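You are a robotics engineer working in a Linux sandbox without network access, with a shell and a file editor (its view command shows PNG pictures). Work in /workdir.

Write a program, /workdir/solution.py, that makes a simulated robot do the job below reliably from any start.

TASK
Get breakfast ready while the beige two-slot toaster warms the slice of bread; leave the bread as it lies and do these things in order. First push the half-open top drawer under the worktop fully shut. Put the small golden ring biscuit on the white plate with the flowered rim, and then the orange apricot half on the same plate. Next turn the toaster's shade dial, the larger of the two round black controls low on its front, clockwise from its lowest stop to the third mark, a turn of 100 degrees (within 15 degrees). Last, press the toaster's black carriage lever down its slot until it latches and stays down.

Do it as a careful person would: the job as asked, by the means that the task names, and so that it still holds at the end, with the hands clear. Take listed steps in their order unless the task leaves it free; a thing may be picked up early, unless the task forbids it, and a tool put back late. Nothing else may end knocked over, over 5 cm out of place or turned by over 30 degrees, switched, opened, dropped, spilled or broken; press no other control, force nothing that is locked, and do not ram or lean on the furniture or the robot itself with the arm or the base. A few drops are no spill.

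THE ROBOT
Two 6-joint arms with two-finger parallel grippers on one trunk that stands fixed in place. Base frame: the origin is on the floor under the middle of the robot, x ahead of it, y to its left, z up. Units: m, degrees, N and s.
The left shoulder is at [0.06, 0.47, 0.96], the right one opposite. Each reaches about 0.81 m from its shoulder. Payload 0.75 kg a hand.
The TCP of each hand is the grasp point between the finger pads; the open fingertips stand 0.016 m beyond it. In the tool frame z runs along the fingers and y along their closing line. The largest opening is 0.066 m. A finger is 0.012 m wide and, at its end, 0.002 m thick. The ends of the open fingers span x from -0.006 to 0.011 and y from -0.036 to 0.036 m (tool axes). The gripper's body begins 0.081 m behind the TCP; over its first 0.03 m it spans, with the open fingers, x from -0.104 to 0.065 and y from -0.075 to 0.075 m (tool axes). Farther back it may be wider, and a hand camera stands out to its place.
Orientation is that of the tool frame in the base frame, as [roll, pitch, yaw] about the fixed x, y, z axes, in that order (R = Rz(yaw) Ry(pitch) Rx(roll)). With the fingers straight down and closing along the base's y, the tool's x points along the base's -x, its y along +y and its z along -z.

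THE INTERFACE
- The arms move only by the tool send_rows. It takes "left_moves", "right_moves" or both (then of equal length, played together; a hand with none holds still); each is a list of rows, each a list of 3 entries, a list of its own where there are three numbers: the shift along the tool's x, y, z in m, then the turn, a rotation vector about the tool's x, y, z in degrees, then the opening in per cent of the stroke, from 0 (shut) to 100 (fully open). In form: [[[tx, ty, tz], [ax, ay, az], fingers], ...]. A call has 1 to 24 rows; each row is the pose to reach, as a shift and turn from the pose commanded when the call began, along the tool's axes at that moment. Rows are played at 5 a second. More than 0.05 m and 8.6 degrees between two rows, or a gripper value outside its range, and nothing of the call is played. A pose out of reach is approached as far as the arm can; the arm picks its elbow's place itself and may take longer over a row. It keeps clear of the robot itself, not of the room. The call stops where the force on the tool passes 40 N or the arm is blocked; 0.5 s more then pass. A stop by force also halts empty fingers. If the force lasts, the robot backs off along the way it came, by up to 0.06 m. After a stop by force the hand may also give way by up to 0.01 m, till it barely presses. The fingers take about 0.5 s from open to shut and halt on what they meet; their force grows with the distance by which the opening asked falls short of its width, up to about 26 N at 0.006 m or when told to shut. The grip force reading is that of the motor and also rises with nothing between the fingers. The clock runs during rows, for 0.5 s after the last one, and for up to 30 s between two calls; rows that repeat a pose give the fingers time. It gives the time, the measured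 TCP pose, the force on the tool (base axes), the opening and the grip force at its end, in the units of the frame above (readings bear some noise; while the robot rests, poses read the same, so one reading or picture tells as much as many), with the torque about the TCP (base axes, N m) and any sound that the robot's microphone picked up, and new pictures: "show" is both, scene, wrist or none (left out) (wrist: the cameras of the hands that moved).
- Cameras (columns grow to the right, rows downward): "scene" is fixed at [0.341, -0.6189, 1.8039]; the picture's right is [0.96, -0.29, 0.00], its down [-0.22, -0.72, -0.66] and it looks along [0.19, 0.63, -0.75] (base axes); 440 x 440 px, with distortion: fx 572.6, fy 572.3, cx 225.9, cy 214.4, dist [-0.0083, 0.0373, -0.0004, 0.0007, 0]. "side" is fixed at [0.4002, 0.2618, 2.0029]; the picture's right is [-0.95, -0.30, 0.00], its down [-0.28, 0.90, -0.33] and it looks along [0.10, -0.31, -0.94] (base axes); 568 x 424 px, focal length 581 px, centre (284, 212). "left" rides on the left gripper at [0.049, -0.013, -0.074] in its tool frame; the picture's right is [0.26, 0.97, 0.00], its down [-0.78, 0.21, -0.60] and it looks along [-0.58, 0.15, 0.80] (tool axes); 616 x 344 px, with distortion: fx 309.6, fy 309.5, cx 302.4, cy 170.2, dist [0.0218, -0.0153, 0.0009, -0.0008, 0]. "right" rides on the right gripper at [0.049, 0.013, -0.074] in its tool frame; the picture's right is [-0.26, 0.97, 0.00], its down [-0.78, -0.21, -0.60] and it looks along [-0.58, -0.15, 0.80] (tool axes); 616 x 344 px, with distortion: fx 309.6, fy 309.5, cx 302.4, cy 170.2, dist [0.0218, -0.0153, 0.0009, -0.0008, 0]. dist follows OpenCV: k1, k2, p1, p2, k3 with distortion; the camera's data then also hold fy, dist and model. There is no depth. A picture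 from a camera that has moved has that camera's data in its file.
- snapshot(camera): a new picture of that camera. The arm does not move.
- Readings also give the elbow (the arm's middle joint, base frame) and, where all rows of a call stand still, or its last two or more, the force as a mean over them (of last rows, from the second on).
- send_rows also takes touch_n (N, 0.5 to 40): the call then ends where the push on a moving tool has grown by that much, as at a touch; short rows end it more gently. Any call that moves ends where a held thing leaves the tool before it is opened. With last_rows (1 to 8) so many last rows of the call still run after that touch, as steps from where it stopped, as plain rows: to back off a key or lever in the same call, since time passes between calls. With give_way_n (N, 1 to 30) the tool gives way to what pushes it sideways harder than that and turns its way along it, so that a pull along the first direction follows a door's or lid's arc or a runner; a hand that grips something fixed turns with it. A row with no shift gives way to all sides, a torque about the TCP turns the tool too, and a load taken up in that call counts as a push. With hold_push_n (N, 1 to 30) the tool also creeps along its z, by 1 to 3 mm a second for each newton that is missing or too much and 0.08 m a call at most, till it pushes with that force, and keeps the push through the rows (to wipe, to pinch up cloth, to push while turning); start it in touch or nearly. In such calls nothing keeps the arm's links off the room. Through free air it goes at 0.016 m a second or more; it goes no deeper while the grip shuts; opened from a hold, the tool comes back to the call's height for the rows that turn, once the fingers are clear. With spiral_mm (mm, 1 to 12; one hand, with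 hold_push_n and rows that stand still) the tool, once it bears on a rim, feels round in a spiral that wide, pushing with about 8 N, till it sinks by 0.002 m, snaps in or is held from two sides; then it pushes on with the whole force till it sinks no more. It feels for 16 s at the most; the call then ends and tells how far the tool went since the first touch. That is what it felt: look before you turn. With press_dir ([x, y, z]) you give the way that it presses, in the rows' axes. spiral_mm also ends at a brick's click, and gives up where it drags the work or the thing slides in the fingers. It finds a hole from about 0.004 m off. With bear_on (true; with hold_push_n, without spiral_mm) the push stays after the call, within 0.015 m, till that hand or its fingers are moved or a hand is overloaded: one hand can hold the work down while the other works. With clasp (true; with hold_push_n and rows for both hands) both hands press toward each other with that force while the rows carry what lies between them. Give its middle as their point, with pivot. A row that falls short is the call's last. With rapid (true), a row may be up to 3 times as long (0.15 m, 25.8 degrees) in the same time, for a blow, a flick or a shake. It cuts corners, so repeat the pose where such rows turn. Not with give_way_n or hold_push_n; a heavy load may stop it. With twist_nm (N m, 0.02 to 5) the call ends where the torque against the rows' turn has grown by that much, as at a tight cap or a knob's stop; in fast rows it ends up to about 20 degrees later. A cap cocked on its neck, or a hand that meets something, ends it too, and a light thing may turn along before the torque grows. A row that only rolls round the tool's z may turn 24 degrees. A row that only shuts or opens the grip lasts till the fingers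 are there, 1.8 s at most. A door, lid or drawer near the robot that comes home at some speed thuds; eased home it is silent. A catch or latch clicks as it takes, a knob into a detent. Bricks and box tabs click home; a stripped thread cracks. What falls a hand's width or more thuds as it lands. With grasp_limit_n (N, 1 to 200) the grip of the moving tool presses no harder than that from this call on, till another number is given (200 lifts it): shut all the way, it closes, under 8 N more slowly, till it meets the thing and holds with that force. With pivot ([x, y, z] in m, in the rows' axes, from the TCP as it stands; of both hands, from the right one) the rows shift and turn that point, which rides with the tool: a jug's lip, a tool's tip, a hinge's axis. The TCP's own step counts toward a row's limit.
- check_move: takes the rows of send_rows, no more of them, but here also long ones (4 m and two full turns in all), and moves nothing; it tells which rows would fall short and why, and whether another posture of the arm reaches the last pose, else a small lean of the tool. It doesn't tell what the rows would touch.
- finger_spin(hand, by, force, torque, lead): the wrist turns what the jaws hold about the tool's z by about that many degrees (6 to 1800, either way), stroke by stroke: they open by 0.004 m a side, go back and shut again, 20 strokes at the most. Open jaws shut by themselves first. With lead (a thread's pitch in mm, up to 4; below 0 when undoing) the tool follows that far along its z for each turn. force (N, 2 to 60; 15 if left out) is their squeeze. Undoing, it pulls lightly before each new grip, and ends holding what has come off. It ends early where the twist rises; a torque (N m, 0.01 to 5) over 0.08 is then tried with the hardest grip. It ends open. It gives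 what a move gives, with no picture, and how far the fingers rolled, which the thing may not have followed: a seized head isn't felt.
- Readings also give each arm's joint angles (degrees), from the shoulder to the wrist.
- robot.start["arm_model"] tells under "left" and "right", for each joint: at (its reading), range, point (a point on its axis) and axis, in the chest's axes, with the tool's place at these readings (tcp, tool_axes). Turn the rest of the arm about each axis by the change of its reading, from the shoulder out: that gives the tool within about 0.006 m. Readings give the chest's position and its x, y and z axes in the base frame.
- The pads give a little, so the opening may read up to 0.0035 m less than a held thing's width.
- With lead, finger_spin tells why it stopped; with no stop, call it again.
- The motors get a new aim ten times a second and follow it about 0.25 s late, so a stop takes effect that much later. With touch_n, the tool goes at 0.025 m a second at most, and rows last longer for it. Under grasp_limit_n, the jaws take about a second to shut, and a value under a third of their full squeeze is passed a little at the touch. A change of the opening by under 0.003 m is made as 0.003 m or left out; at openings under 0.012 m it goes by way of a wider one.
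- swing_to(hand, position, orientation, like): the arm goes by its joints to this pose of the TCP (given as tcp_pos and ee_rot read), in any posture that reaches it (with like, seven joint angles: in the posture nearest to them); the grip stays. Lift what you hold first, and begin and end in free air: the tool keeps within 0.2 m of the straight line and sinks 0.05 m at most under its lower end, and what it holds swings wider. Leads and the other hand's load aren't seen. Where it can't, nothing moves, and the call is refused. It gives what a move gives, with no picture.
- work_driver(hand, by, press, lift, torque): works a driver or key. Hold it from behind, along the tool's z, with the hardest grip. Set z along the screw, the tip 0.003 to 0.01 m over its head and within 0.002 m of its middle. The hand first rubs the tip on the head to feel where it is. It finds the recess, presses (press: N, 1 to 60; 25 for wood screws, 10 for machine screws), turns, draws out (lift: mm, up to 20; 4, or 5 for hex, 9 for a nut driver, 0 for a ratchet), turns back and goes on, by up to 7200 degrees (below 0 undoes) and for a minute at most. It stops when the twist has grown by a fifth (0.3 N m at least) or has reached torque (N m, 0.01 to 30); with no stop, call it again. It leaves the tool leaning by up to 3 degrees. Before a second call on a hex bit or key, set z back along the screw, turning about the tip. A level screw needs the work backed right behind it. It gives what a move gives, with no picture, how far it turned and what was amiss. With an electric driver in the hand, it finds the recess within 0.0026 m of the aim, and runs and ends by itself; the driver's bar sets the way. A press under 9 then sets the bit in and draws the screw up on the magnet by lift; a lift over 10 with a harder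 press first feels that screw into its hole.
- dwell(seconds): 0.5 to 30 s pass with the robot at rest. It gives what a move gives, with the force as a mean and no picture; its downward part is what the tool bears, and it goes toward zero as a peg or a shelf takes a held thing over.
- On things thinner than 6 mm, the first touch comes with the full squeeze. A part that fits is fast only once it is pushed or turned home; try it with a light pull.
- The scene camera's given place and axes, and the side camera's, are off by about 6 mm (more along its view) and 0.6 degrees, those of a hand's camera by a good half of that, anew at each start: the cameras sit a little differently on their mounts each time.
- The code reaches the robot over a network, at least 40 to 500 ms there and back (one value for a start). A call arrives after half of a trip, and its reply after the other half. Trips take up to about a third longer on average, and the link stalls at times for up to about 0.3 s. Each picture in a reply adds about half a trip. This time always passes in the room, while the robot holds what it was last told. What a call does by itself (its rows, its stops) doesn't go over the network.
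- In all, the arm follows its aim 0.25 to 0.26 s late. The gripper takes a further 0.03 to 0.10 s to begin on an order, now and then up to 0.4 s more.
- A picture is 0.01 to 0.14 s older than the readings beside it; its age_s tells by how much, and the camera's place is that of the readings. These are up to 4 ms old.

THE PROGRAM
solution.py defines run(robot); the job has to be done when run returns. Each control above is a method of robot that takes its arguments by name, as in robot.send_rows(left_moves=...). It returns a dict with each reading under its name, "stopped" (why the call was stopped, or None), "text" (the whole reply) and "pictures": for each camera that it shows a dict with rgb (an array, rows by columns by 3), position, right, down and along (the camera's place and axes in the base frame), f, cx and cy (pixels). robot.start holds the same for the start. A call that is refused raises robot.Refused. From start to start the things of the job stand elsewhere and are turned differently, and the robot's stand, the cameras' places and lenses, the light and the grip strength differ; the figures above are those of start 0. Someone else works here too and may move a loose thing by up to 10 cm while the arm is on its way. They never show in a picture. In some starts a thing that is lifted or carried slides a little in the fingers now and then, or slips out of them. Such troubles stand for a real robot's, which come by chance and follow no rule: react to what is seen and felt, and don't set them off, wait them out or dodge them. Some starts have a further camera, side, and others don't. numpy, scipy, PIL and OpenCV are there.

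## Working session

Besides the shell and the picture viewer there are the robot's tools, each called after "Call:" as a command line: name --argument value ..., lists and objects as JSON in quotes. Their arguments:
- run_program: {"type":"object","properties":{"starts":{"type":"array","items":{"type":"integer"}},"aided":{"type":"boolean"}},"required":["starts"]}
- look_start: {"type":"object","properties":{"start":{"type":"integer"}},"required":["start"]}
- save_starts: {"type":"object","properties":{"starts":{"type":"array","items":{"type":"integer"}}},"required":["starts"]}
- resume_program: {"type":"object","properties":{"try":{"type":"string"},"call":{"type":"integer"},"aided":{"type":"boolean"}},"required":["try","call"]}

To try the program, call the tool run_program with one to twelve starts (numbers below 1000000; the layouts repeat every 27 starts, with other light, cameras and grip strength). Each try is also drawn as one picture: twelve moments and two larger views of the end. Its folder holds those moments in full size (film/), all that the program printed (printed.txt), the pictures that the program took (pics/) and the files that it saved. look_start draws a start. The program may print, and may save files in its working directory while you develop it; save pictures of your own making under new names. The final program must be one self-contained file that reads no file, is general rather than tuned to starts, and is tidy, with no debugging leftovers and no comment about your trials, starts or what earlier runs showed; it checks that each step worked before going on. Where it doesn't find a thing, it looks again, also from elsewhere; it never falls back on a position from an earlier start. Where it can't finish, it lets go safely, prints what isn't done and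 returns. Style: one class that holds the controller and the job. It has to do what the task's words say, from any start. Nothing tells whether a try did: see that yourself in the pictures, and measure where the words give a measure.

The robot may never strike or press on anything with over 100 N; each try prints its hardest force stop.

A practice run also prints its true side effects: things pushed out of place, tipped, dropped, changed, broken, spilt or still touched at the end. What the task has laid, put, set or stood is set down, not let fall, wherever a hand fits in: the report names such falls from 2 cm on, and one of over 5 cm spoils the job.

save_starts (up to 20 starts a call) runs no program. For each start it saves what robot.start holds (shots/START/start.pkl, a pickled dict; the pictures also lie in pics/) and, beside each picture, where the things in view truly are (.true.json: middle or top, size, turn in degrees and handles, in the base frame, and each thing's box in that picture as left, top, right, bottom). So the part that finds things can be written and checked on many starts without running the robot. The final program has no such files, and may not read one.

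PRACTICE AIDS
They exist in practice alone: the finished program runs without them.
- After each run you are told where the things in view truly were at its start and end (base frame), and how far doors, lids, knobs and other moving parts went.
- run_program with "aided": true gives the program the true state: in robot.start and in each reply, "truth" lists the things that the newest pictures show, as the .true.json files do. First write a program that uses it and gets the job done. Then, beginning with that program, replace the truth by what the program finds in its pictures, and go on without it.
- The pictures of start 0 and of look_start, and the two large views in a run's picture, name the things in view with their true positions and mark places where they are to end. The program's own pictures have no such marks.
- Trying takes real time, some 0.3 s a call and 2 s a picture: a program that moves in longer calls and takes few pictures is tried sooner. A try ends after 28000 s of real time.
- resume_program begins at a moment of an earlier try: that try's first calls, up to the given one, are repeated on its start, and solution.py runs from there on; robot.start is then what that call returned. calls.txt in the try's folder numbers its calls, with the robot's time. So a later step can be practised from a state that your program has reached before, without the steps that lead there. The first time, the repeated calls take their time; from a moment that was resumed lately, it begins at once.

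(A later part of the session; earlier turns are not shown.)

```bash
cd /workdir; wc -l dev/src/*.py dev/hook.py; cat dev/src/a_head.py
```

```text
  463 dev/src/a_head.py
  205 dev/src/b_find.py
  334 dev/src/c_job.py
   48 dev/hook.py
 1050 total
"""Breakfast: shut the drawer, plate the biscuit and the apricot, set the dial, press the lever.

The joint readings and the hand cameras' mounts are a little off, so each arm first calibrates
itself from pictures of the room. Things are then found roughly with the fixed cameras and
exactly with the camera of the hand that is to touch them. Lengths are in m, angles in degrees.
"""
from itertools import permutations, product
from types import SimpleNamespace as Record

import cv2
import numpy as np
from scipy.optimize import least_squares
from scipy.spatial.transform import Rotation

# The arms.
JOINTS = [0, 1, 3, 4, 5, 6]  # the readings that belong to real joints
REACH = 0.601  # from the shoulder to the wrist's centre
WRIST = 0.2  # from the wrist's centre to the TCP
# How far each joint rests from its aim after it has moved up, and after it has moved down.
LAG_UP = np.array([-0.15, 0.1, -0.15, -0.2, -0.25, -0.22])
LAG_DOWN = np.array([0.15, 2.6, 0.95, 0.2, 0.4, 0.22])
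# Spread of the unknowns: six joint offsets, the camera's shift (mm) and the camera's turn.
SPREAD = np.array([1.3, 0.4, 0.4, 3, 1.5, 3.5, 3.5, 3.5, 3.5, 0.25, 0.25, 0.25])

# The hand, in tool axes.
STROKE = 0.066
TIP = np.array([0.0079, 0.0, 0.016])  # the fingertips' corner on the camera's side
FINGER = np.vstack([np.linspace((end, 0, 0.016), (root, flare, -0.05), 8)[1:]  # from its pad's plane
                    for end, root in ((0.0079, 0.027), (-0.005, -0.025)) for flare in (0, 0.029)])
BODY = np.array([(0.066, 0.023, -0.072), (0.02, 0.075, -0.081), (-0.104, 0.021, -0.096)])
GENTLE, FIRM = 4, 15  # N, the grips for food and for the dial

# Free poses of the left hand, mirrored for the right: x, y, z, heading, tilt, roll.
PARK = (0.30, 0.47, 1.15, 0, 5, 0)
SURVEY = [(0.33, 0.56, 1.10, -25, 15, 0), (0.36, 0.44, 1.05, -10, 20, 35),
          (0.34, 0.32, 1.00, -10, 5, -25), (0.36, 0.20, 0.97, 0, 15, 0),
          (0.40, 0.12, 1.08, 10, 10, 0), (0.46, 0.20, 1.12, -15, 25, -35),
          (0.48, 0.32, 1.06, -25, 30, 20), (0.42, 0.42, 1.16, -15, 20, 0)]

# The kitchen.
TOP, THICKNESS = 0.91, 0.04  # of the worktop
UP = np.array([0.0, 0.0, 1.0])
AHEAD = np.array([1.0, 0.0, 0.0])
PLATE_RADIUS, PLATE_WELL, PLATE_RIM, PLATE_FLOOR = 0.10, 0.063, 0.021, 0.005
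BISCUIT, APRICOT = 'ring biscuit', 'apricot half'
MIDDLE = {BISCUIT: 0.005, APRICOT: 0.0085}  # how high their middles lie
SHADE = 100  # the dial's turn from its lowest stop
DIAL_WIDTH, DIAL_LENGTH, BUTTON_LENGTH = 0.022, 0.012, 0.006
MARK_LEAD, PADDLE_LEAD = 0.0085, 0.012  # how much farther out than the dial's middle they are


def turn(vector):
    """Rotation matrix of a rotation vector."""
    return cv2.Rodrigues(np.radians(np.asarray(vector, float)))[0]


def turn_vector(matrix):
    return Rotation.from_matrix(matrix).as_rotvec(degrees=True)


def hand_axes(heading, tilt, roll=0):
    """Tool axes with the fingers tilted from straight down toward a heading, camera below."""
    return turn([0, 0, heading]) @ turn([0, 180 - tilt, 0]) @ turn([0, 0, roll])


def unit(v):
    return v / np.linalg.norm(v, axis=-1, keepdims=True)


def bearing(v):
    return np.degrees(np.arctan2(v[1], v[0]))


def toward(heading):
    return turn([0, 0, heading]) @ AHEAD


def apart(a, b):
    """Level distance between two places."""
    return np.linalg.norm((a - b)[..., :2], axis=-1)


def crossing(places, rays):
    """The point nearest to all these rays, and by how much each misses it."""
    across = np.eye(3) - np.einsum('ni,nj->nij', rays, rays)
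    point = np.linalg.lstsq(across.sum(0), np.einsum('nij,nj->i', across, places), rcond=None)[0]
    return point, np.linalg.norm(np.einsum('nij,nj->ni', across, point - places), axis=1)


class Breakfast:
    """The controller of both arms and the job. A step that can't be done raises RuntimeError."""

    def __init__(self, robot):
        self.robot = robot
        self.state = robot.start
        self.arms = self.left, self.right = self.new_arm('left', 1), self.new_arm('right', -1)
        self.fixed_cameras = [n for n in robot.start['pictures'] if n not in ('left', 'right')]
        self.edge = self.plate = self.toaster = self.toaster_arm = None

    # ---- Arm model

    def new_arm(self, name, side):
        model = self.state['arm_model'][name]
        chest = np.array(self.state['chest position'])
        points = np.array(model['point'])[JOINTS] + chest
        arm = Record(name=name, side=side, points=points, shoulder=points[1],
                     at=np.array(model['at'])[JOINTS], axes=unit(np.array(model['axis'])[JOINTS]),
                     tcp=np.array(model['tcp']) + chest,
                     tool=Rotation.from_matrix(np.transpose(model['tool_axes'])).as_matrix(),
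                     errors=np.zeros(12), base=np.zeros(3), opening=STROKE, free=True,
                     parked=True, load=None)
        arm.aim = self.joints(arm)
        place, axes, _ = self.forward(arm, arm.aim)
        view = self.new_view(self.state['pictures'][name])
        arm.mount = axes.T @ (view.place - place), axes.T @ view.axes
        return arm

    def joints(self, arm):
        return np.array(self.state[arm.name + '_joint angles'])[JOINTS]

    @staticmethod
    def forward(arm, q):
        """TCP, tool axes and Jacobian at these joint angles."""
        spin, shift, axes, points = np.eye(3), np.zeros(3), [], []
        for axis, point, angle in zip(arm.axes, arm.points, q - arm.at):
            axes.append(spin @ axis)
            points.append(spin @ point + shift)
            spin = spin @ turn(axis * angle)
            shift = points[-1] - spin @ point
        place = spin @ arm.tcp + shift
        return place, spin @ arm.tool, np.hstack([np.cross(axes, place - points), axes]).T

    def inverse(self, arm, place, axes, q):
        """The joint angles near q that give this pose."""
        for _ in range(100):
            now, now_axes, jacobian = self.forward(arm, q)
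            miss = np.r_[place - now, np.radians(turn_vector(axes @ now_axes.T))]
            if np.abs(miss).max() < 2e-5:
                return q
            step = np.linalg.solve(jacobian.T @ jacobian + 1e-6 * np.eye(6), jacobian.T @ miss)
            q = q + np.degrees(step * min(1, 0.25 / np.abs(step).max()))
        raise RuntimeError(f'the {arm.name} arm cannot reach {np.round(place, 2)}')

    @staticmethod
    def excess(arm, place, axes):
        """The way by which this pose lies beyond the arm's reach."""
        stretch = place - WRIST * axes[:, 2] - arm.shoulder - arm.base
        return unit(stretch) * max(0, np.linalg.norm(stretch) - REACH)

    def solve(self, arm, place, axes, q):
        """The joint readings near q at which the tool truly has this pose, drawn into reach."""
        place = place - self.excess(arm, place, axes) - arm.base
        return self.inverse(arm, place, axes, q + arm.errors[:6]) - arm.errors[:6]

    def pose(self, arm):
        """Where the tool truly is."""
        place, axes, _ = self.forward(arm, self.joints(arm) + arm.errors[:6])
        return place + arm.base, axes

    # ---- Motion

    def swing(self, arm, place, axes):
        """A long move through free air, by the joints, with the wrist unflipped."""
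        waist = arm.axes[0, 2] * bearing(place - arm.shoulder)
        q = (self.solve(arm, place, axes, np.array([waist, 10, 80, 0, 40, 0])) + 180) % 360 - 180
        if abs(q[3]) > 90:
            q[3:] = q[3] - 180 * np.sign(q[3]), -q[4], q[5] - 180 * np.sign(q[5])
        q = self.solve(arm, place, axes, q)
        place, axes, _ = self.forward(arm, q)
        self.state = self.robot.swing_to(
            hand=arm.name, position=place.tolist(), like=np.insert(q, 2, 0).tolist(),
            orientation=Rotation.from_matrix(axes).as_euler('xyz', degrees=True).tolist())
        if self.state['stopped']:
            self.resume(arm)
            raise RuntimeError(f'the {arm.name} arm met something on its way')
        arm.aim, arm.parked = q, False

    def station(self, arm, pose):
        x, y, z, heading, tilt, roll = pose
        self.swing(arm, np.array([x, arm.side * y, z]),
                   hand_axes(arm.side * heading, tilt, arm.side * roll))

    def resume(self, arm):
        """Takes up the aim at which the robot holds an arm after a stop."""
        arm.aim = self.joints(arm) - (LAG_UP + LAG_DOWN) / 2

    def play(self, arm, aims, **options):
        """Sends joint aims as rows. False if the robot stopped on the way."""
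        steps = []
        for last, aim in zip([arm.aim] + aims, aims):
            (a, a_axes, _), (b, b_axes, _) = self.forward(arm, last), self.forward(arm, aim)
            count = max(np.linalg.norm(b - a) / 0.04, np.linalg.norm(turn_vector(a_axes.T @ b_axes)) / 7)
            steps += list(np.linspace(last, aim, int(count) + 2)[1:])
        for first in range(0, len(steps), 24):
            origin, frame, _ = self.forward(arm, arm.aim)
            rows = []
            for arm.aim in steps[first:first + 24]:
                place, axes, _ = self.forward(arm, arm.aim)
                rows.append([((place - origin) @ frame).tolist(), turn_vector(frame.T @ axes).tolist(),
                             min(100, 100 * arm.opening / STROKE)])
            self.state = self.robot.send_rows(**{arm.name + '_moves': rows}, **options)
            if self.state['stopped']:
                self.resume(arm)
                return False
        return True

    def follow(self, arm, poses):
        """Leads the tool through these poses, aiming beyond each joint's lag."""
        q = rest = self.joints(arm)
        lag, aims = np.clip(q - arm.aim, LAG_UP - 0.3, LAG_DOWN + 0.3), []
        for place, axes in poses:
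            q = self.solve(arm, place, axes, q)
            moving = np.abs(q - rest) > 0.1
            lag = np.where(moving, np.where(q > rest, LAG_UP, LAG_DOWN), lag)
            rest = np.where(moving, q, rest)
            aims.append(q - lag)
        return self.play(arm, aims + aims[-1:])

    def glide(self, arm, place, axes=None, step=0.02):
        """A straight move."""
        start, start_axes = self.pose(arm)
        spin = np.zeros(3) if axes is None else turn_vector(axes @ start_axes.T)
        count = max(np.linalg.norm(place - start) / step, np.linalg.norm(spin) / 6)
        return self.follow(arm, [(start + share * (place - start), turn(share * spin) @ start_axes)
                                 for share in np.linspace(0, 1, int(count) + 2)[1:]])

    def shift(self, arm, way, step=0.02):
        return self.glide(arm, self.pose(arm)[0] + way, step=step)

    def press(self, arm, way, stride, most_lag):
        """Pushes along a way, a stride at a time, keeping to its line. True at a click."""
        start, axes = self.pose(arm)
        length, way = np.linalg.norm(way), unit(way)
        for _ in range(int(3 * length / stride)):
            q = self.joints(arm)
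            gone = (self.pose(arm)[0] - start) @ way
            lag = (self.forward(arm, arm.aim)[0] - self.forward(arm, q)[0]) @ way
            if gone > length or lag > most_lag:
                break
            moved = self.play(arm, [arm.aim + self.solve(arm, start + (gone + stride) * way, axes, q) - q])
            if 'click' in self.state.get('heard', ''):
                return True
            if not moved:
                break
        return False

    def fingers(self, arm, opening, force=FIRM):
        """Opens or shuts the grip, and gives the opening that it came to."""
        arm.opening = min(opening, STROKE)
        self.play(arm, [arm.aim] * 3, grasp_limit_n=force)
        return self.width(arm)

    def width(self, arm):
        return self.state[arm.name + '_gripper_width']

    def park(self, arm):
        """Draws the hand back from whatever it is at, and out of the cameras' way."""
        if not arm.parked:
            place, axes = self.pose(arm)
            back = -0.08 * toward(bearing(axes[:, 2]))
            self.shift(arm, back + 0.04 * UP if place[2] > TOP else 2 * back)
            if arm.opening < STROKE:
                self.fingers(arm, STROKE)
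            self.station(arm, PARK)
            arm.parked = True

    # ---- Pictures

    @staticmethod
    def new_view(picture):
        """A picture with its camera, and its colours relative to the white things in it."""
        rgb = cv2.GaussianBlur(picture['rgb'].astype(np.float32), (0, 0), 0.7) + 4
        rgb /= np.median(rgb[rgb[..., 2] >= np.percentile(rgb[..., 2], 92)], axis=0)
        axes = np.c_[picture['right'], picture['down'], picture['along']]
        return Record(
            raw=picture['rgb'], red=rgb[..., 0], green=rgb[..., 1] / rgb[..., 0],
            yellow=1 - rgb[..., 2] / rgb[..., 0], free=np.ones(rgb.shape[:2], bool),
            place=np.array(picture['position']), axes=Rotation.from_matrix(axes).as_matrix(),
            lens=np.array([[picture['f'], 0, picture['cx'] - 0.5],
                           [0, picture.get('fy', picture['f']), picture['cy'] - 0.5], [0, 0, 1.0]]),
            warp=np.array(picture.get('dist', np.zeros(5)), float))

    def camera_pose(self, arm, view, errors):
        """Where the hand's camera truly was for a view, given the arm's errors."""
        place, axes, _ = self.forward(arm, view.joints + errors[:6])
        return (place + arm.base + axes @ (view.mount[0] + errors[6:9] / 1000),
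                axes @ view.mount[1] @ turn(errors[9:]))

    def look(self, arm):
        """A new view from the hand's camera, once the arm has settled."""
        self.state = self.robot.dwell(seconds=0.5)
        view = self.snapshot(arm.name)
        view.joints = self.joints(arm)
        place, axes, _ = self.forward(arm, view.joints)
        view.mount = axes.T @ (view.place - place), axes.T @ view.axes
        view.place, view.axes = self.camera_pose(arm, view, arm.errors)
        view.free = view.free & arm.free
        return view

    def look_at(self, arm, target, heading, distance, steepness, tilt, aside=0):
        """A view of a place from this far off and this many degrees above it."""
        axes = hand_axes(heading, tilt)
        camera = target - distance * turn([0, 0, heading]) @ turn([0, steepness, 0]) @ AHEAD
        place = camera + aside * axes[:, 1] - axes @ arm.mount[0]
        if np.linalg.norm(place - self.pose(arm)[0]) < 0.15:
            self.glide(arm, place, axes, step=0.03)
        else:
            self.swing(arm, place, axes)
        return self.look(arm)

    def snapshot(self, camera):
        return self.new_view(self.robot.snapshot(camera=camera)['pictures'][camera])

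    @staticmethod
    def sights(view, pixels):
        """Directions of these pixels in the camera's own axes."""
        flat = cv2.undistortPoints(np.reshape(pixels, (-1, 1, 2)).astype(float), view.lens, view.warp)
        return unit(np.c_[flat[:, 0], np.ones(len(flat))])

    def rays(self, view, pixels):
        return self.sights(view, pixels) @ view.axes.T

    def on_plane(self, view, pixels, point, normal=UP):
        rays = self.rays(view, pixels)
        return view.place + rays * ((point - view.place) @ normal / (rays @ normal))[:, None]

    @staticmethod
    def project(view, points):
        """Pixels of these points; far outside the picture for points beside or behind it."""
        local = (points - view.place) @ view.axes
        flat = local[..., :2] / np.maximum(local[..., 2:], 1e-6)
        radius2 = np.minimum((flat ** 2).sum(-1, keepdims=True), 1.6)
        flat *= 1 + radius2 * (view.warp[0] + radius2 * view.warp[1])
        return np.clip(flat * np.diag(view.lens)[:2] + view.lens[:2, 2], -1e4, 1e4)

    def sample(self, view, image, points):
        """The image's values at these points; NaN where they are not in sight."""
        pixels = self.project(view, points).astype(np.float32)
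        image = np.where(view.free, image, np.nan).astype(np.float32)
        values = cv2.remap(image, pixels.reshape(len(pixels), -1, 2), None, cv2.INTER_LINEAR,
                           borderValue=np.nan)
        return values.reshape(points.shape[:-1])

    # ---- Calibration

    def survey(self, arm, poses, variant=0):
        """Views from these free poses, shifted a little for each variant."""
        views = []
        for pose in poses:
            self.station(arm, np.add(pose, variant * np.array([-0.02, 0.02, 0.02, 5, 4, 8])))
            views.append(self.look(arm))
        self.station(arm, PARK)
        arm.parked = True
        return views

    def calibrate(self, arm):
        """Surveys the room and fits the arm's errors so that all its views agree."""
        arm.views = [self.look(arm)]
        for variant in range(3):
            arm.views += self.survey(arm, SURVEY, variant)
            if self.fit_errors(arm, arm.views):
                return
        raise RuntimeError(f'the {arm.name} arm could not be calibrated')

    def align(self):
        """Turns and shifts each arm's frame so that both have the worktop's edge in one place."""
        edges = [self.edge_in(self.placed(arm, arm.views), arm.shoulder[1]) for arm in self.arms]
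        self.edge = np.mean([x for x, _, _ in edges])
        for arm, (x, skew, rise) in zip(self.arms, edges):
            arm.errors[0] += skew * arm.axes[0, 2]
            arm.base = np.array([self.edge - x, 0, -rise])
            self.placed(arm, arm.views)

    def placed(self, arm, views):
        """The views, with their cameras put where the arm's errors say."""
        for view in views:
            view.place, view.axes = self.camera_pose(arm, view, arm.errors)
            view.free = arm.free
        return views

    def fit_errors(self, arm, views):
        """Fits arm.errors to matched features and to the fingertips; True if the fit is sound."""
        brightest = np.max([view.raw.max(axis=2) for view in views], axis=0)
        mounted = Record(**{**vars(views[0]), 'place': arm.mount[0], 'axes': arm.mount[1]})
        arm.free = self.between_fingers(mounted, brightest)
        first, second, sights_1, sights_2 = self.match(views, arm.free)
        corners = TIP + [[0, -0.0335, 0], [0, 0.0335, 0]]
        corner_sights = self.fingertips(mounted, brightest, corners)
        focal = views[0].lens[0, 0]

        def gaps(errors):
            """By how many pixels the two rays of each match miss each other."""
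            places, axes = map(np.array, zip(*(self.camera_pose(arm, v, errors) for v in views)))
            base = places[second] - places[first]
            ray_1 = np.einsum('nij,nj->ni', axes[first], sights_1)
            ray_2 = np.einsum('nij,nj->ni', axes[second], sights_2)
            normal_1, normal_2 = np.cross(base, ray_1), np.cross(base, ray_2)
            return focal * (normal_1 * ray_2).sum(1) / np.sqrt((normal_1 ** 2 + normal_2 ** 2).sum(1))

        def misfit(errors, scale):
            tips = unit(corners - arm.mount[0] - errors[6:9] / 1000) @ arm.mount[1] @ turn(errors[9:])
            gap = gaps(errors) / scale
            return np.r_[weights * gap / (1 + gap ** 2) ** 0.35,
                         focal * (tips - corner_sights).ravel() / 0.3, errors / SPREAD]

        _, pair, counts = np.unique(first * len(views) + second, return_inverse=True, return_counts=True)
        weights, errors = np.minimum(1, np.sqrt(12 / counts[pair])), np.zeros(12)
        for scale in (16, 6, 2, 0.6):
            errors = least_squares(misfit, errors, x_scale=SPREAD, args=(scale,)).x
        arm.errors = errors
        fitting = np.abs(gaps(errors)) < 1
        return fitting.sum() >= 150 and fitting.mean() > 0.6

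    def match(self, views, free):
        """Features seen in two views: both views' numbers and the feature's direction in each."""
        sift, features = cv2.SIFT_create(contrastThreshold=0.015), []
        for number, view in enumerate(views):
            grey = cv2.GaussianBlur(cv2.cvtColor(view.raw, cv2.COLOR_RGB2GRAY), (0, 0), 0.6)
            keys, looks = sift.detectAndCompute(grey, cv2.erode(free.astype(np.uint8), np.ones((5, 5))))
            if len(keys) >= 12:
                features.append((number, self.sights(view, np.array([k.pt for k in keys]) - 0.25),
                                 np.sqrt(looks / looks.sum(axis=1, keepdims=True))))
        found = []
        for n, (first, sights_1, looks_1) in enumerate(features):
            for second, sights_2, looks_2 in features[n + 1:]:
                pairs = [(sights_1[best.queryIdx], sights_2[best.trainIdx])
                         for best, other in cv2.BFMatcher().knnMatch(looks_1, looks_2, k=2)
                         if best.distance < 0.75 * other.distance]
                if len(pairs) < 12:
                    continue
                a, b = np.swapaxes(pairs, 0, 1)
                _, agree = cv2.findEssentialMat(a[:, :2] / a[:, 2:], b[:, :2] / b[:, 2:], np.eye(3),
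                                                cv2.RANSAC, 0.999, 1 / views[0].lens[0, 0])
                if agree is not None and agree.sum() >= 12:
                    found += [(first, second, *pair) for pair, ok in zip(pairs, agree.ravel()) if ok]
        if not found:
            raise RuntimeError('the hand camera shows nothing to calibrate by')
        return map(np.array, zip(*found))

    def between_fingers(self, mounted, brightest):
        """The pixels that the open fingers, dark in every view, leave free."""
        near = np.zeros(brightest.shape, np.uint8)
        finger = np.vstack([TIP, FINGER, 1.2 * FINGER - 0.2 * TIP]) + [0, STROKE / 2, 0]
        for points in (finger, finger * [1, -1, 1]):
            cv2.fillConvexPoly(near, cv2.convexHull(self.project(mounted, points).astype(np.int32)), 1)
        dark = cv2.GaussianBlur(brightest, (0, 0), 1) < 0.55 * np.percentile(brightest, 85)
        return cv2.dilate(cv2.dilate(near, np.ones((61, 61))) & dark, np.ones((7, 7))) == 0

    def fingertips(self, mounted, brightest, corners):
        """Directions of the fingertips' corners."""
        pixels = []
        for corner in corners:
            outward = np.array([1, -0.9 * np.sign(corner[1]), 0.3]) / 1000
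            guess, beyond = self.project(mounted, np.array([corner, corner + outward]))
            patch = cv2.getRectSubPix(brightest.astype(np.float32), (101, 101), tuple(guess))
            patch = cv2.resize(patch, None, fx=4, fy=4, interpolation=cv2.INTER_CUBIC)
            dark = (patch < np.percentile(patch, [2, 75]).mean()).astype(np.uint8)
            _, labels, stats, _ = cv2.connectedComponentsWithStats(dark)
            finger = np.argwhere(labels == 1 + stats[1:, cv2.CC_STAT_AREA].argmax())[:, ::-1]
            finger = (finger + 0.5) / 4 - 50.5 + guess
            lead = finger @ unit(beyond - guess)
            pixels.append(finger[lead > lead.max() - 1].mean(axis=0))
        return self.sights(mounted, pixels)
```

```bash
cd /workdir; cat dev/src/b_find.py
```

```text
    # ---- Finding things in views

    def foods(self, view, level=TOP):
        """The bite-sized golden things that lie on something white and are wholly in sight."""
        golden = (1 - view.green < 0.68 * view.yellow) & (view.red > 0.2) & view.free
        golden = np.where(golden, view.yellow, 0)
        peak = cv2.dilate(cv2.blur(golden, (2, 2)), np.ones((15, 15)))
        mask = ((golden > 0.66 * peak) & (peak > 0.48)).astype(np.uint8)
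        mask = cv2.morphologyEx(mask, cv2.MORPH_CLOSE, np.ones((3, 3)))
        in_sight = cv2.erode(view.free.astype(np.uint8), np.ones((3, 3)), borderValue=0) > 0
        found = []
        for outline in cv2.findContours(mask, cv2.RETR_EXTERNAL, cv2.CHAIN_APPROX_NONE)[0]:
            hull = cv2.convexHull(outline)
            if cv2.contourArea(hull) < 40 or self.rays(view, hull)[:, 2].max() > -0.1:
                continue
            body = cv2.fillConvexPoly(np.zeros_like(mask), hull, 1)
            pixel = np.argwhere(body).mean(axis=0)[::-1]
            place = self.on_plane(view, pixel, (level + 0.007) * UP)[0]
            sight = unit(place - view.place)
            across = unit(np.cross(sight, UP))
            rim = self.on_plane(view, hull, place, sight)
            width, depth = np.ptp(rim @ across), np.ptp(rim @ np.cross(across, sight))
            flesh = (body & mask) > 0
            yellow = np.median(view.yellow[flesh])
            if not (0.026 < width < 0.056 and 0.3 < depth / width < 1.5 and in_sight[body > 0].all()
                    and yellow > 0.48 and np.median(view.red[flesh]) > 0.45
                    and flesh.sum() > 0.45 * body.sum()
                    and self.surround(view, body, (view.yellow < 0.42) & (view.red > 0.25)) > 0.6
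                    and min(apart(place, arm.shoulder) for arm in self.arms) < REACH + WRIST):
                continue
            inside, colour = cv2.distanceTransform(body, cv2.DIST_L2, 3), view.yellow * view.red
            core = np.percentile(colour[inside > 0.6 * inside.max()], 20) / np.median(colour[flesh])
            kind = BISCUIT if core < 0.62 or yellow < 0.65 else APRICOT
            found.append(Record(kind=kind, place=self.on_plane(view, pixel, (level + MIDDLE[kind]) * UP)[0]))
        return found

    @staticmethod
    def surround(view, body, wanted):
        """The share of wanted pixels round a shape."""
        band = (cv2.dilate(body, np.ones((11, 11))) > cv2.dilate(body, np.ones((7, 7)))) & view.free
        return wanted[band].sum() / max(band.sum(), 1)

    def plate_in(self, view, near, radius):
        """The middle of the plate's rim, which is whiter than the worktop, or None."""
        angles = np.linspace(0, 2 * np.pi, 60, endpoint=False)
        circle = np.c_[np.cos(angles), np.sin(angles), 0 * angles]
        tint = np.where(view.red > 0.3, view.yellow, np.maximum(view.yellow, 0.15))
        best = np.r_[near[:2], TOP + PLATE_RIM]
        for span, step, margin in ((radius, 0.006, 0.007), (0.008, 0.001, 0.003)):
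            shifts = np.arange(-span, span + 1e-6, step)
            middles = best + np.stack(np.meshgrid(shifts, shifts, [0]), axis=-1).reshape(-1, 1, 3)
            inner, outer = (self.sample(view, tint, middles + (PLATE_RADIUS + d) * circle)
                            for d in (-margin, margin))
            steps = np.where(inner < 0.1, np.clip((outer - inner) / 0.06, -1, 1), -0.3)
            seen = np.isfinite(inner + outer)
            scores = np.where(seen, steps, 0).sum(axis=1) / np.maximum(seen.sum(axis=1), 40)
            best = middles[scores.argmax(), 0]
            if span == radius and scores.max() < 0.55:
                return None
        return best

    @staticmethod
    def black_parts(view):
        """What is much darker than the surface round it."""
        surface = cv2.morphologyEx(view.red, cv2.MORPH_CLOSE, np.ones((75, 75)))
        return (view.red < 0.42 * surface).astype(np.uint8)

    def on_beige(self, view, mask):
        """Hull, middle and area of each convex shape in the mask that has beige round it."""
        beige = (view.yellow > 0.15) & (view.green > 0.78) & (view.green < 1.02) & (view.red > 0.2)
        for outline in cv2.findContours(mask, cv2.RETR_LIST, cv2.CHAIN_APPROX_NONE)[0]:
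            hull = cv2.convexHull(outline)
            area = cv2.contourArea(hull)
            if area > 25 and cv2.contourArea(outline) > 0.8 * area:
                body = cv2.fillConvexPoly(np.zeros_like(mask), hull, 1)
                if mask[body > 0].mean() > 0.75 and self.surround(view, body, beige) > 0.65:
                    yield hull, np.argwhere(body).mean(axis=0)[::-1], body.sum()

    def knobs_in(self, view):
        """Round black things on beige, each with its ray and its width as an angle."""
        knobs = []
        for hull, pixel, area in self.on_beige(view, self.black_parts(view)):
            ray = self.rays(view, pixel)[0]
            rim = np.linalg.norm(self.rays(view, hull) - ray, axis=1)
            if rim.min() > 0.62 * rim.max():
                width = 2 * np.sqrt(area / np.pi * (ray @ view.axes[:, 2]) ** 3) / view.lens[0, 0]
                knobs.append(Record(pixel=pixel, ray=ray, width=width))
        return knobs

    def controls_in(self, view):
        """Rays to the toaster's dial and to the smaller button level beside it, or None."""
        for dial, button in permutations(self.knobs_in(view), 2):
            distance = DIAL_WIDTH / dial.width
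            beside = (button.ray - dial.ray) * distance
            if (1.4 < dial.width / button.width < 2.6 and 0.03 < np.linalg.norm(beside) < 0.08
                    and abs(beside[2]) < 0.025 and abs(view.place[2] + distance * dial.ray[2] - TOP - 0.04) < 0.05):
                return dial.ray, button.ray
        return None

    def toaster_in(self, views):
        """The dial's middle and the way into the toaster's front, from two views or more; or None."""
        seen = [(view.place, *rays) for view in views if (rays := self.controls_in(view))]
        while len(seen) > 1:
            places, to_dial, to_button = np.swapaxes(seen, 0, 1)
            (dial, misses), (button, _) = crossing(places, to_dial), crossing(places, to_button)
            if misses.max() > 0.003:
                del seen[misses.argmax()]
            elif (to_dial @ to_dial.T).min() > np.cos(np.radians(12)):
                break
            else:
                inward = AHEAD
                for _ in range(3):
                    inward = np.cross(button - (DIAL_LENGTH - BUTTON_LENGTH) / 2 * inward - dial, UP)
                    inward = unit(inward) * np.sign(inward[0])
                return Record(dial=dial, inward=inward)
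        return None

    def on_front(self, view, image, point, lefts, ups):
        """The image laid onto the plane through a point along the toaster's front, and that grid."""
        left = np.cross(UP, self.toaster.inward)
        grid = point + lefts[None, :, None] * left + ups[:, None, None] * UP
        return self.sample(view, image, grid), grid

    def pointer_in(self, view, knob):
        """Where the dial's white mark points, clockwise from straight up, or None."""
        inward = self.toaster.inward
        middle = self.on_plane(view, knob.pixel, self.toaster.dial, inward)[0] - MARK_LEAD * inward
        steps = np.arange(-0.008, 0.00801, 0.0002)
        face, _ = self.on_front(view, view.red, middle, -steps, steps)
        right, up = np.meshgrid(steps, steps)
        face = np.where(np.hypot(right, up) < 0.008, np.nan_to_num(face), 0)
        black, white = np.median(face), face.max()
        if white <= 2 * black:
            return None
        _, labels = cv2.connectedComponents((face > (black + white) / 2).astype(np.uint8))
        mark = labels == labels.flat[face.argmax()]
        return np.degrees(np.arctan2(right[mark].mean(), up[mark].mean()))

    def paddle_in(self, view):
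        """The middle of the lever's paddle, a black bar with beige all round it, or None."""
        plane = self.toaster.dial - PADDLE_LEAD * self.toaster.inward
        lefts, ups = np.arange(-0.04, 0.09, 0.001), np.arange(0.01, 0.16, 0.001)
        lit, grid = self.on_front(view, view.red * (1 + view.yellow), plane, lefts, ups)
        if np.isfinite(lit).mean() < 0.3:
            return None
        beige = np.nan_to_num(np.interp(lit / np.nanpercentile(lit, 60), [0.2, 0.55], [0, 1]), nan=0.5)
        bar, end = cv2.blur(beige, (31, 9)), cv2.blur(beige, (7, 9))
        sides = [np.roll(bar, shift, axis=0) for shift in (-11, 11)]
        sides += [np.roll(end, shift, axis=1) for shift in (-23, 23)]
        scores = (np.mean(sides, axis=0) + np.min(sides, axis=0)) / 2 - bar
        return grid.reshape(-1, 3)[scores.argmax()] if scores.max() > 0.4 else None

    def edge_in(self, views, y):
        """The white worktop's lower front edge: its x at this y, its skew and how much too high it is."""
        xs, ys = np.arange(0.35, 0.8, 0.001), np.arange(-0.8, 0.8, 0.02)
        grid = np.stack(np.meshgrid(xs, ys, [TOP - THICKNESS]), axis=-1)[:, :, 0]
        points, slants = [], []
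        for view in views:
            light = self.sample(view, view.red * (1 - view.yellow), grid).clip(0, 0.6)
            steps = np.nan_to_num(sum(np.roll(light, -n, 1) - np.roll(light, n, 1) for n in range(1, 9)) / 8)
            found = grid[np.arange(len(ys)), steps.argmax(axis=1)][steps.max(axis=1) > 0.2]
            points += list(found)
            slants += list((found - view.place)[:, 0] / (found - view.place)[:, 2])
        if len(points) < 40:
            raise RuntimeError("the worktop's edge is not in sight")
        points = np.array(points)
        terms = np.c_[np.ones(len(points)), points[:, 1] - y, np.negative(slants)]
        fit = np.array([np.median(points[:, 0]), 0, 0])
        for scale in (0.01, 0.003, 0.001):
            fit = least_squares(lambda f: terms @ f - points[:, 0], fit, loss='cauchy', f_scale=scale).x
        return fit[0], np.degrees(fit[1]), fit[2]

    def handle_in(self, views, nearest, farthest):
        """The middle of a bright bar just under the worktop that all views agree on, or None."""
        xs, ys = np.arange(nearest, farthest, 0.003), np.arange(-0.7, 0.7, 0.01)
        zs = np.arange(TOP - 0.16, TOP - 0.07, 0.003)
        grid = np.stack(np.meshgrid(xs, ys, zs, indexing='ij'), axis=-1)
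        votes = 0
        for view in views:
            bright = cv2.dilate(view.red, np.ones((3, 3)))
            thin = cv2.morphologyEx(bright, cv2.MORPH_TOPHAT, np.ones((21, 21)))
            votes += np.nan_to_num(np.interp(self.sample(view, thin, grid), [0, 0.15, 0.25], [-1.2, 0, 0.4]))
        votes = np.clip(votes, 0, None)
        lengths = votes.sum(axis=1)
        i, k = np.unravel_index(lengths.argmax(), lengths.shape)
        if (votes[i, :, k] > 0.5).sum() < 10:
            return None
        return np.array([xs[i], np.median(ys[votes[i, :, k] > 0.5]), zs[k]])

    def level_near(self, views, place):
        """The worktop's height round a place: where its specks coincide in two views. May be None."""
        shifts = np.arange(-0.1, 0.1, 0.001)
        grid = np.r_[place[:2], TOP] + np.stack(np.meshgrid(shifts, shifts, [0]), axis=-1)[:, :, 0]
        specks = []
        for view in views:
            detail = view.red / cv2.GaussianBlur(view.red, (0, 0), 4) - 1
            bare = (view.yellow < 0.35) & (view.red > 0.35) & (np.abs(detail) < 0.25)
            specks.append(np.where(cv2.erode(bare.astype(np.uint8), np.ones((13, 13))), np.clip(detail, -0.06, 0.06), np.nan))
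        heights, scores = np.arange(-0.015, 0.0151, 0.0005), []
        for height in heights:
            a, b = (self.sample(view, image, grid + height * UP) for view, image in zip(views, specks))
            both = np.isfinite(a + b)
            scores.append(np.corrcoef(a[both], b[both])[0, 1] if both.sum() > 2000 else 0)
        return TOP + heights[np.argmax(scores)] if max(scores) > 0.15 else None
```

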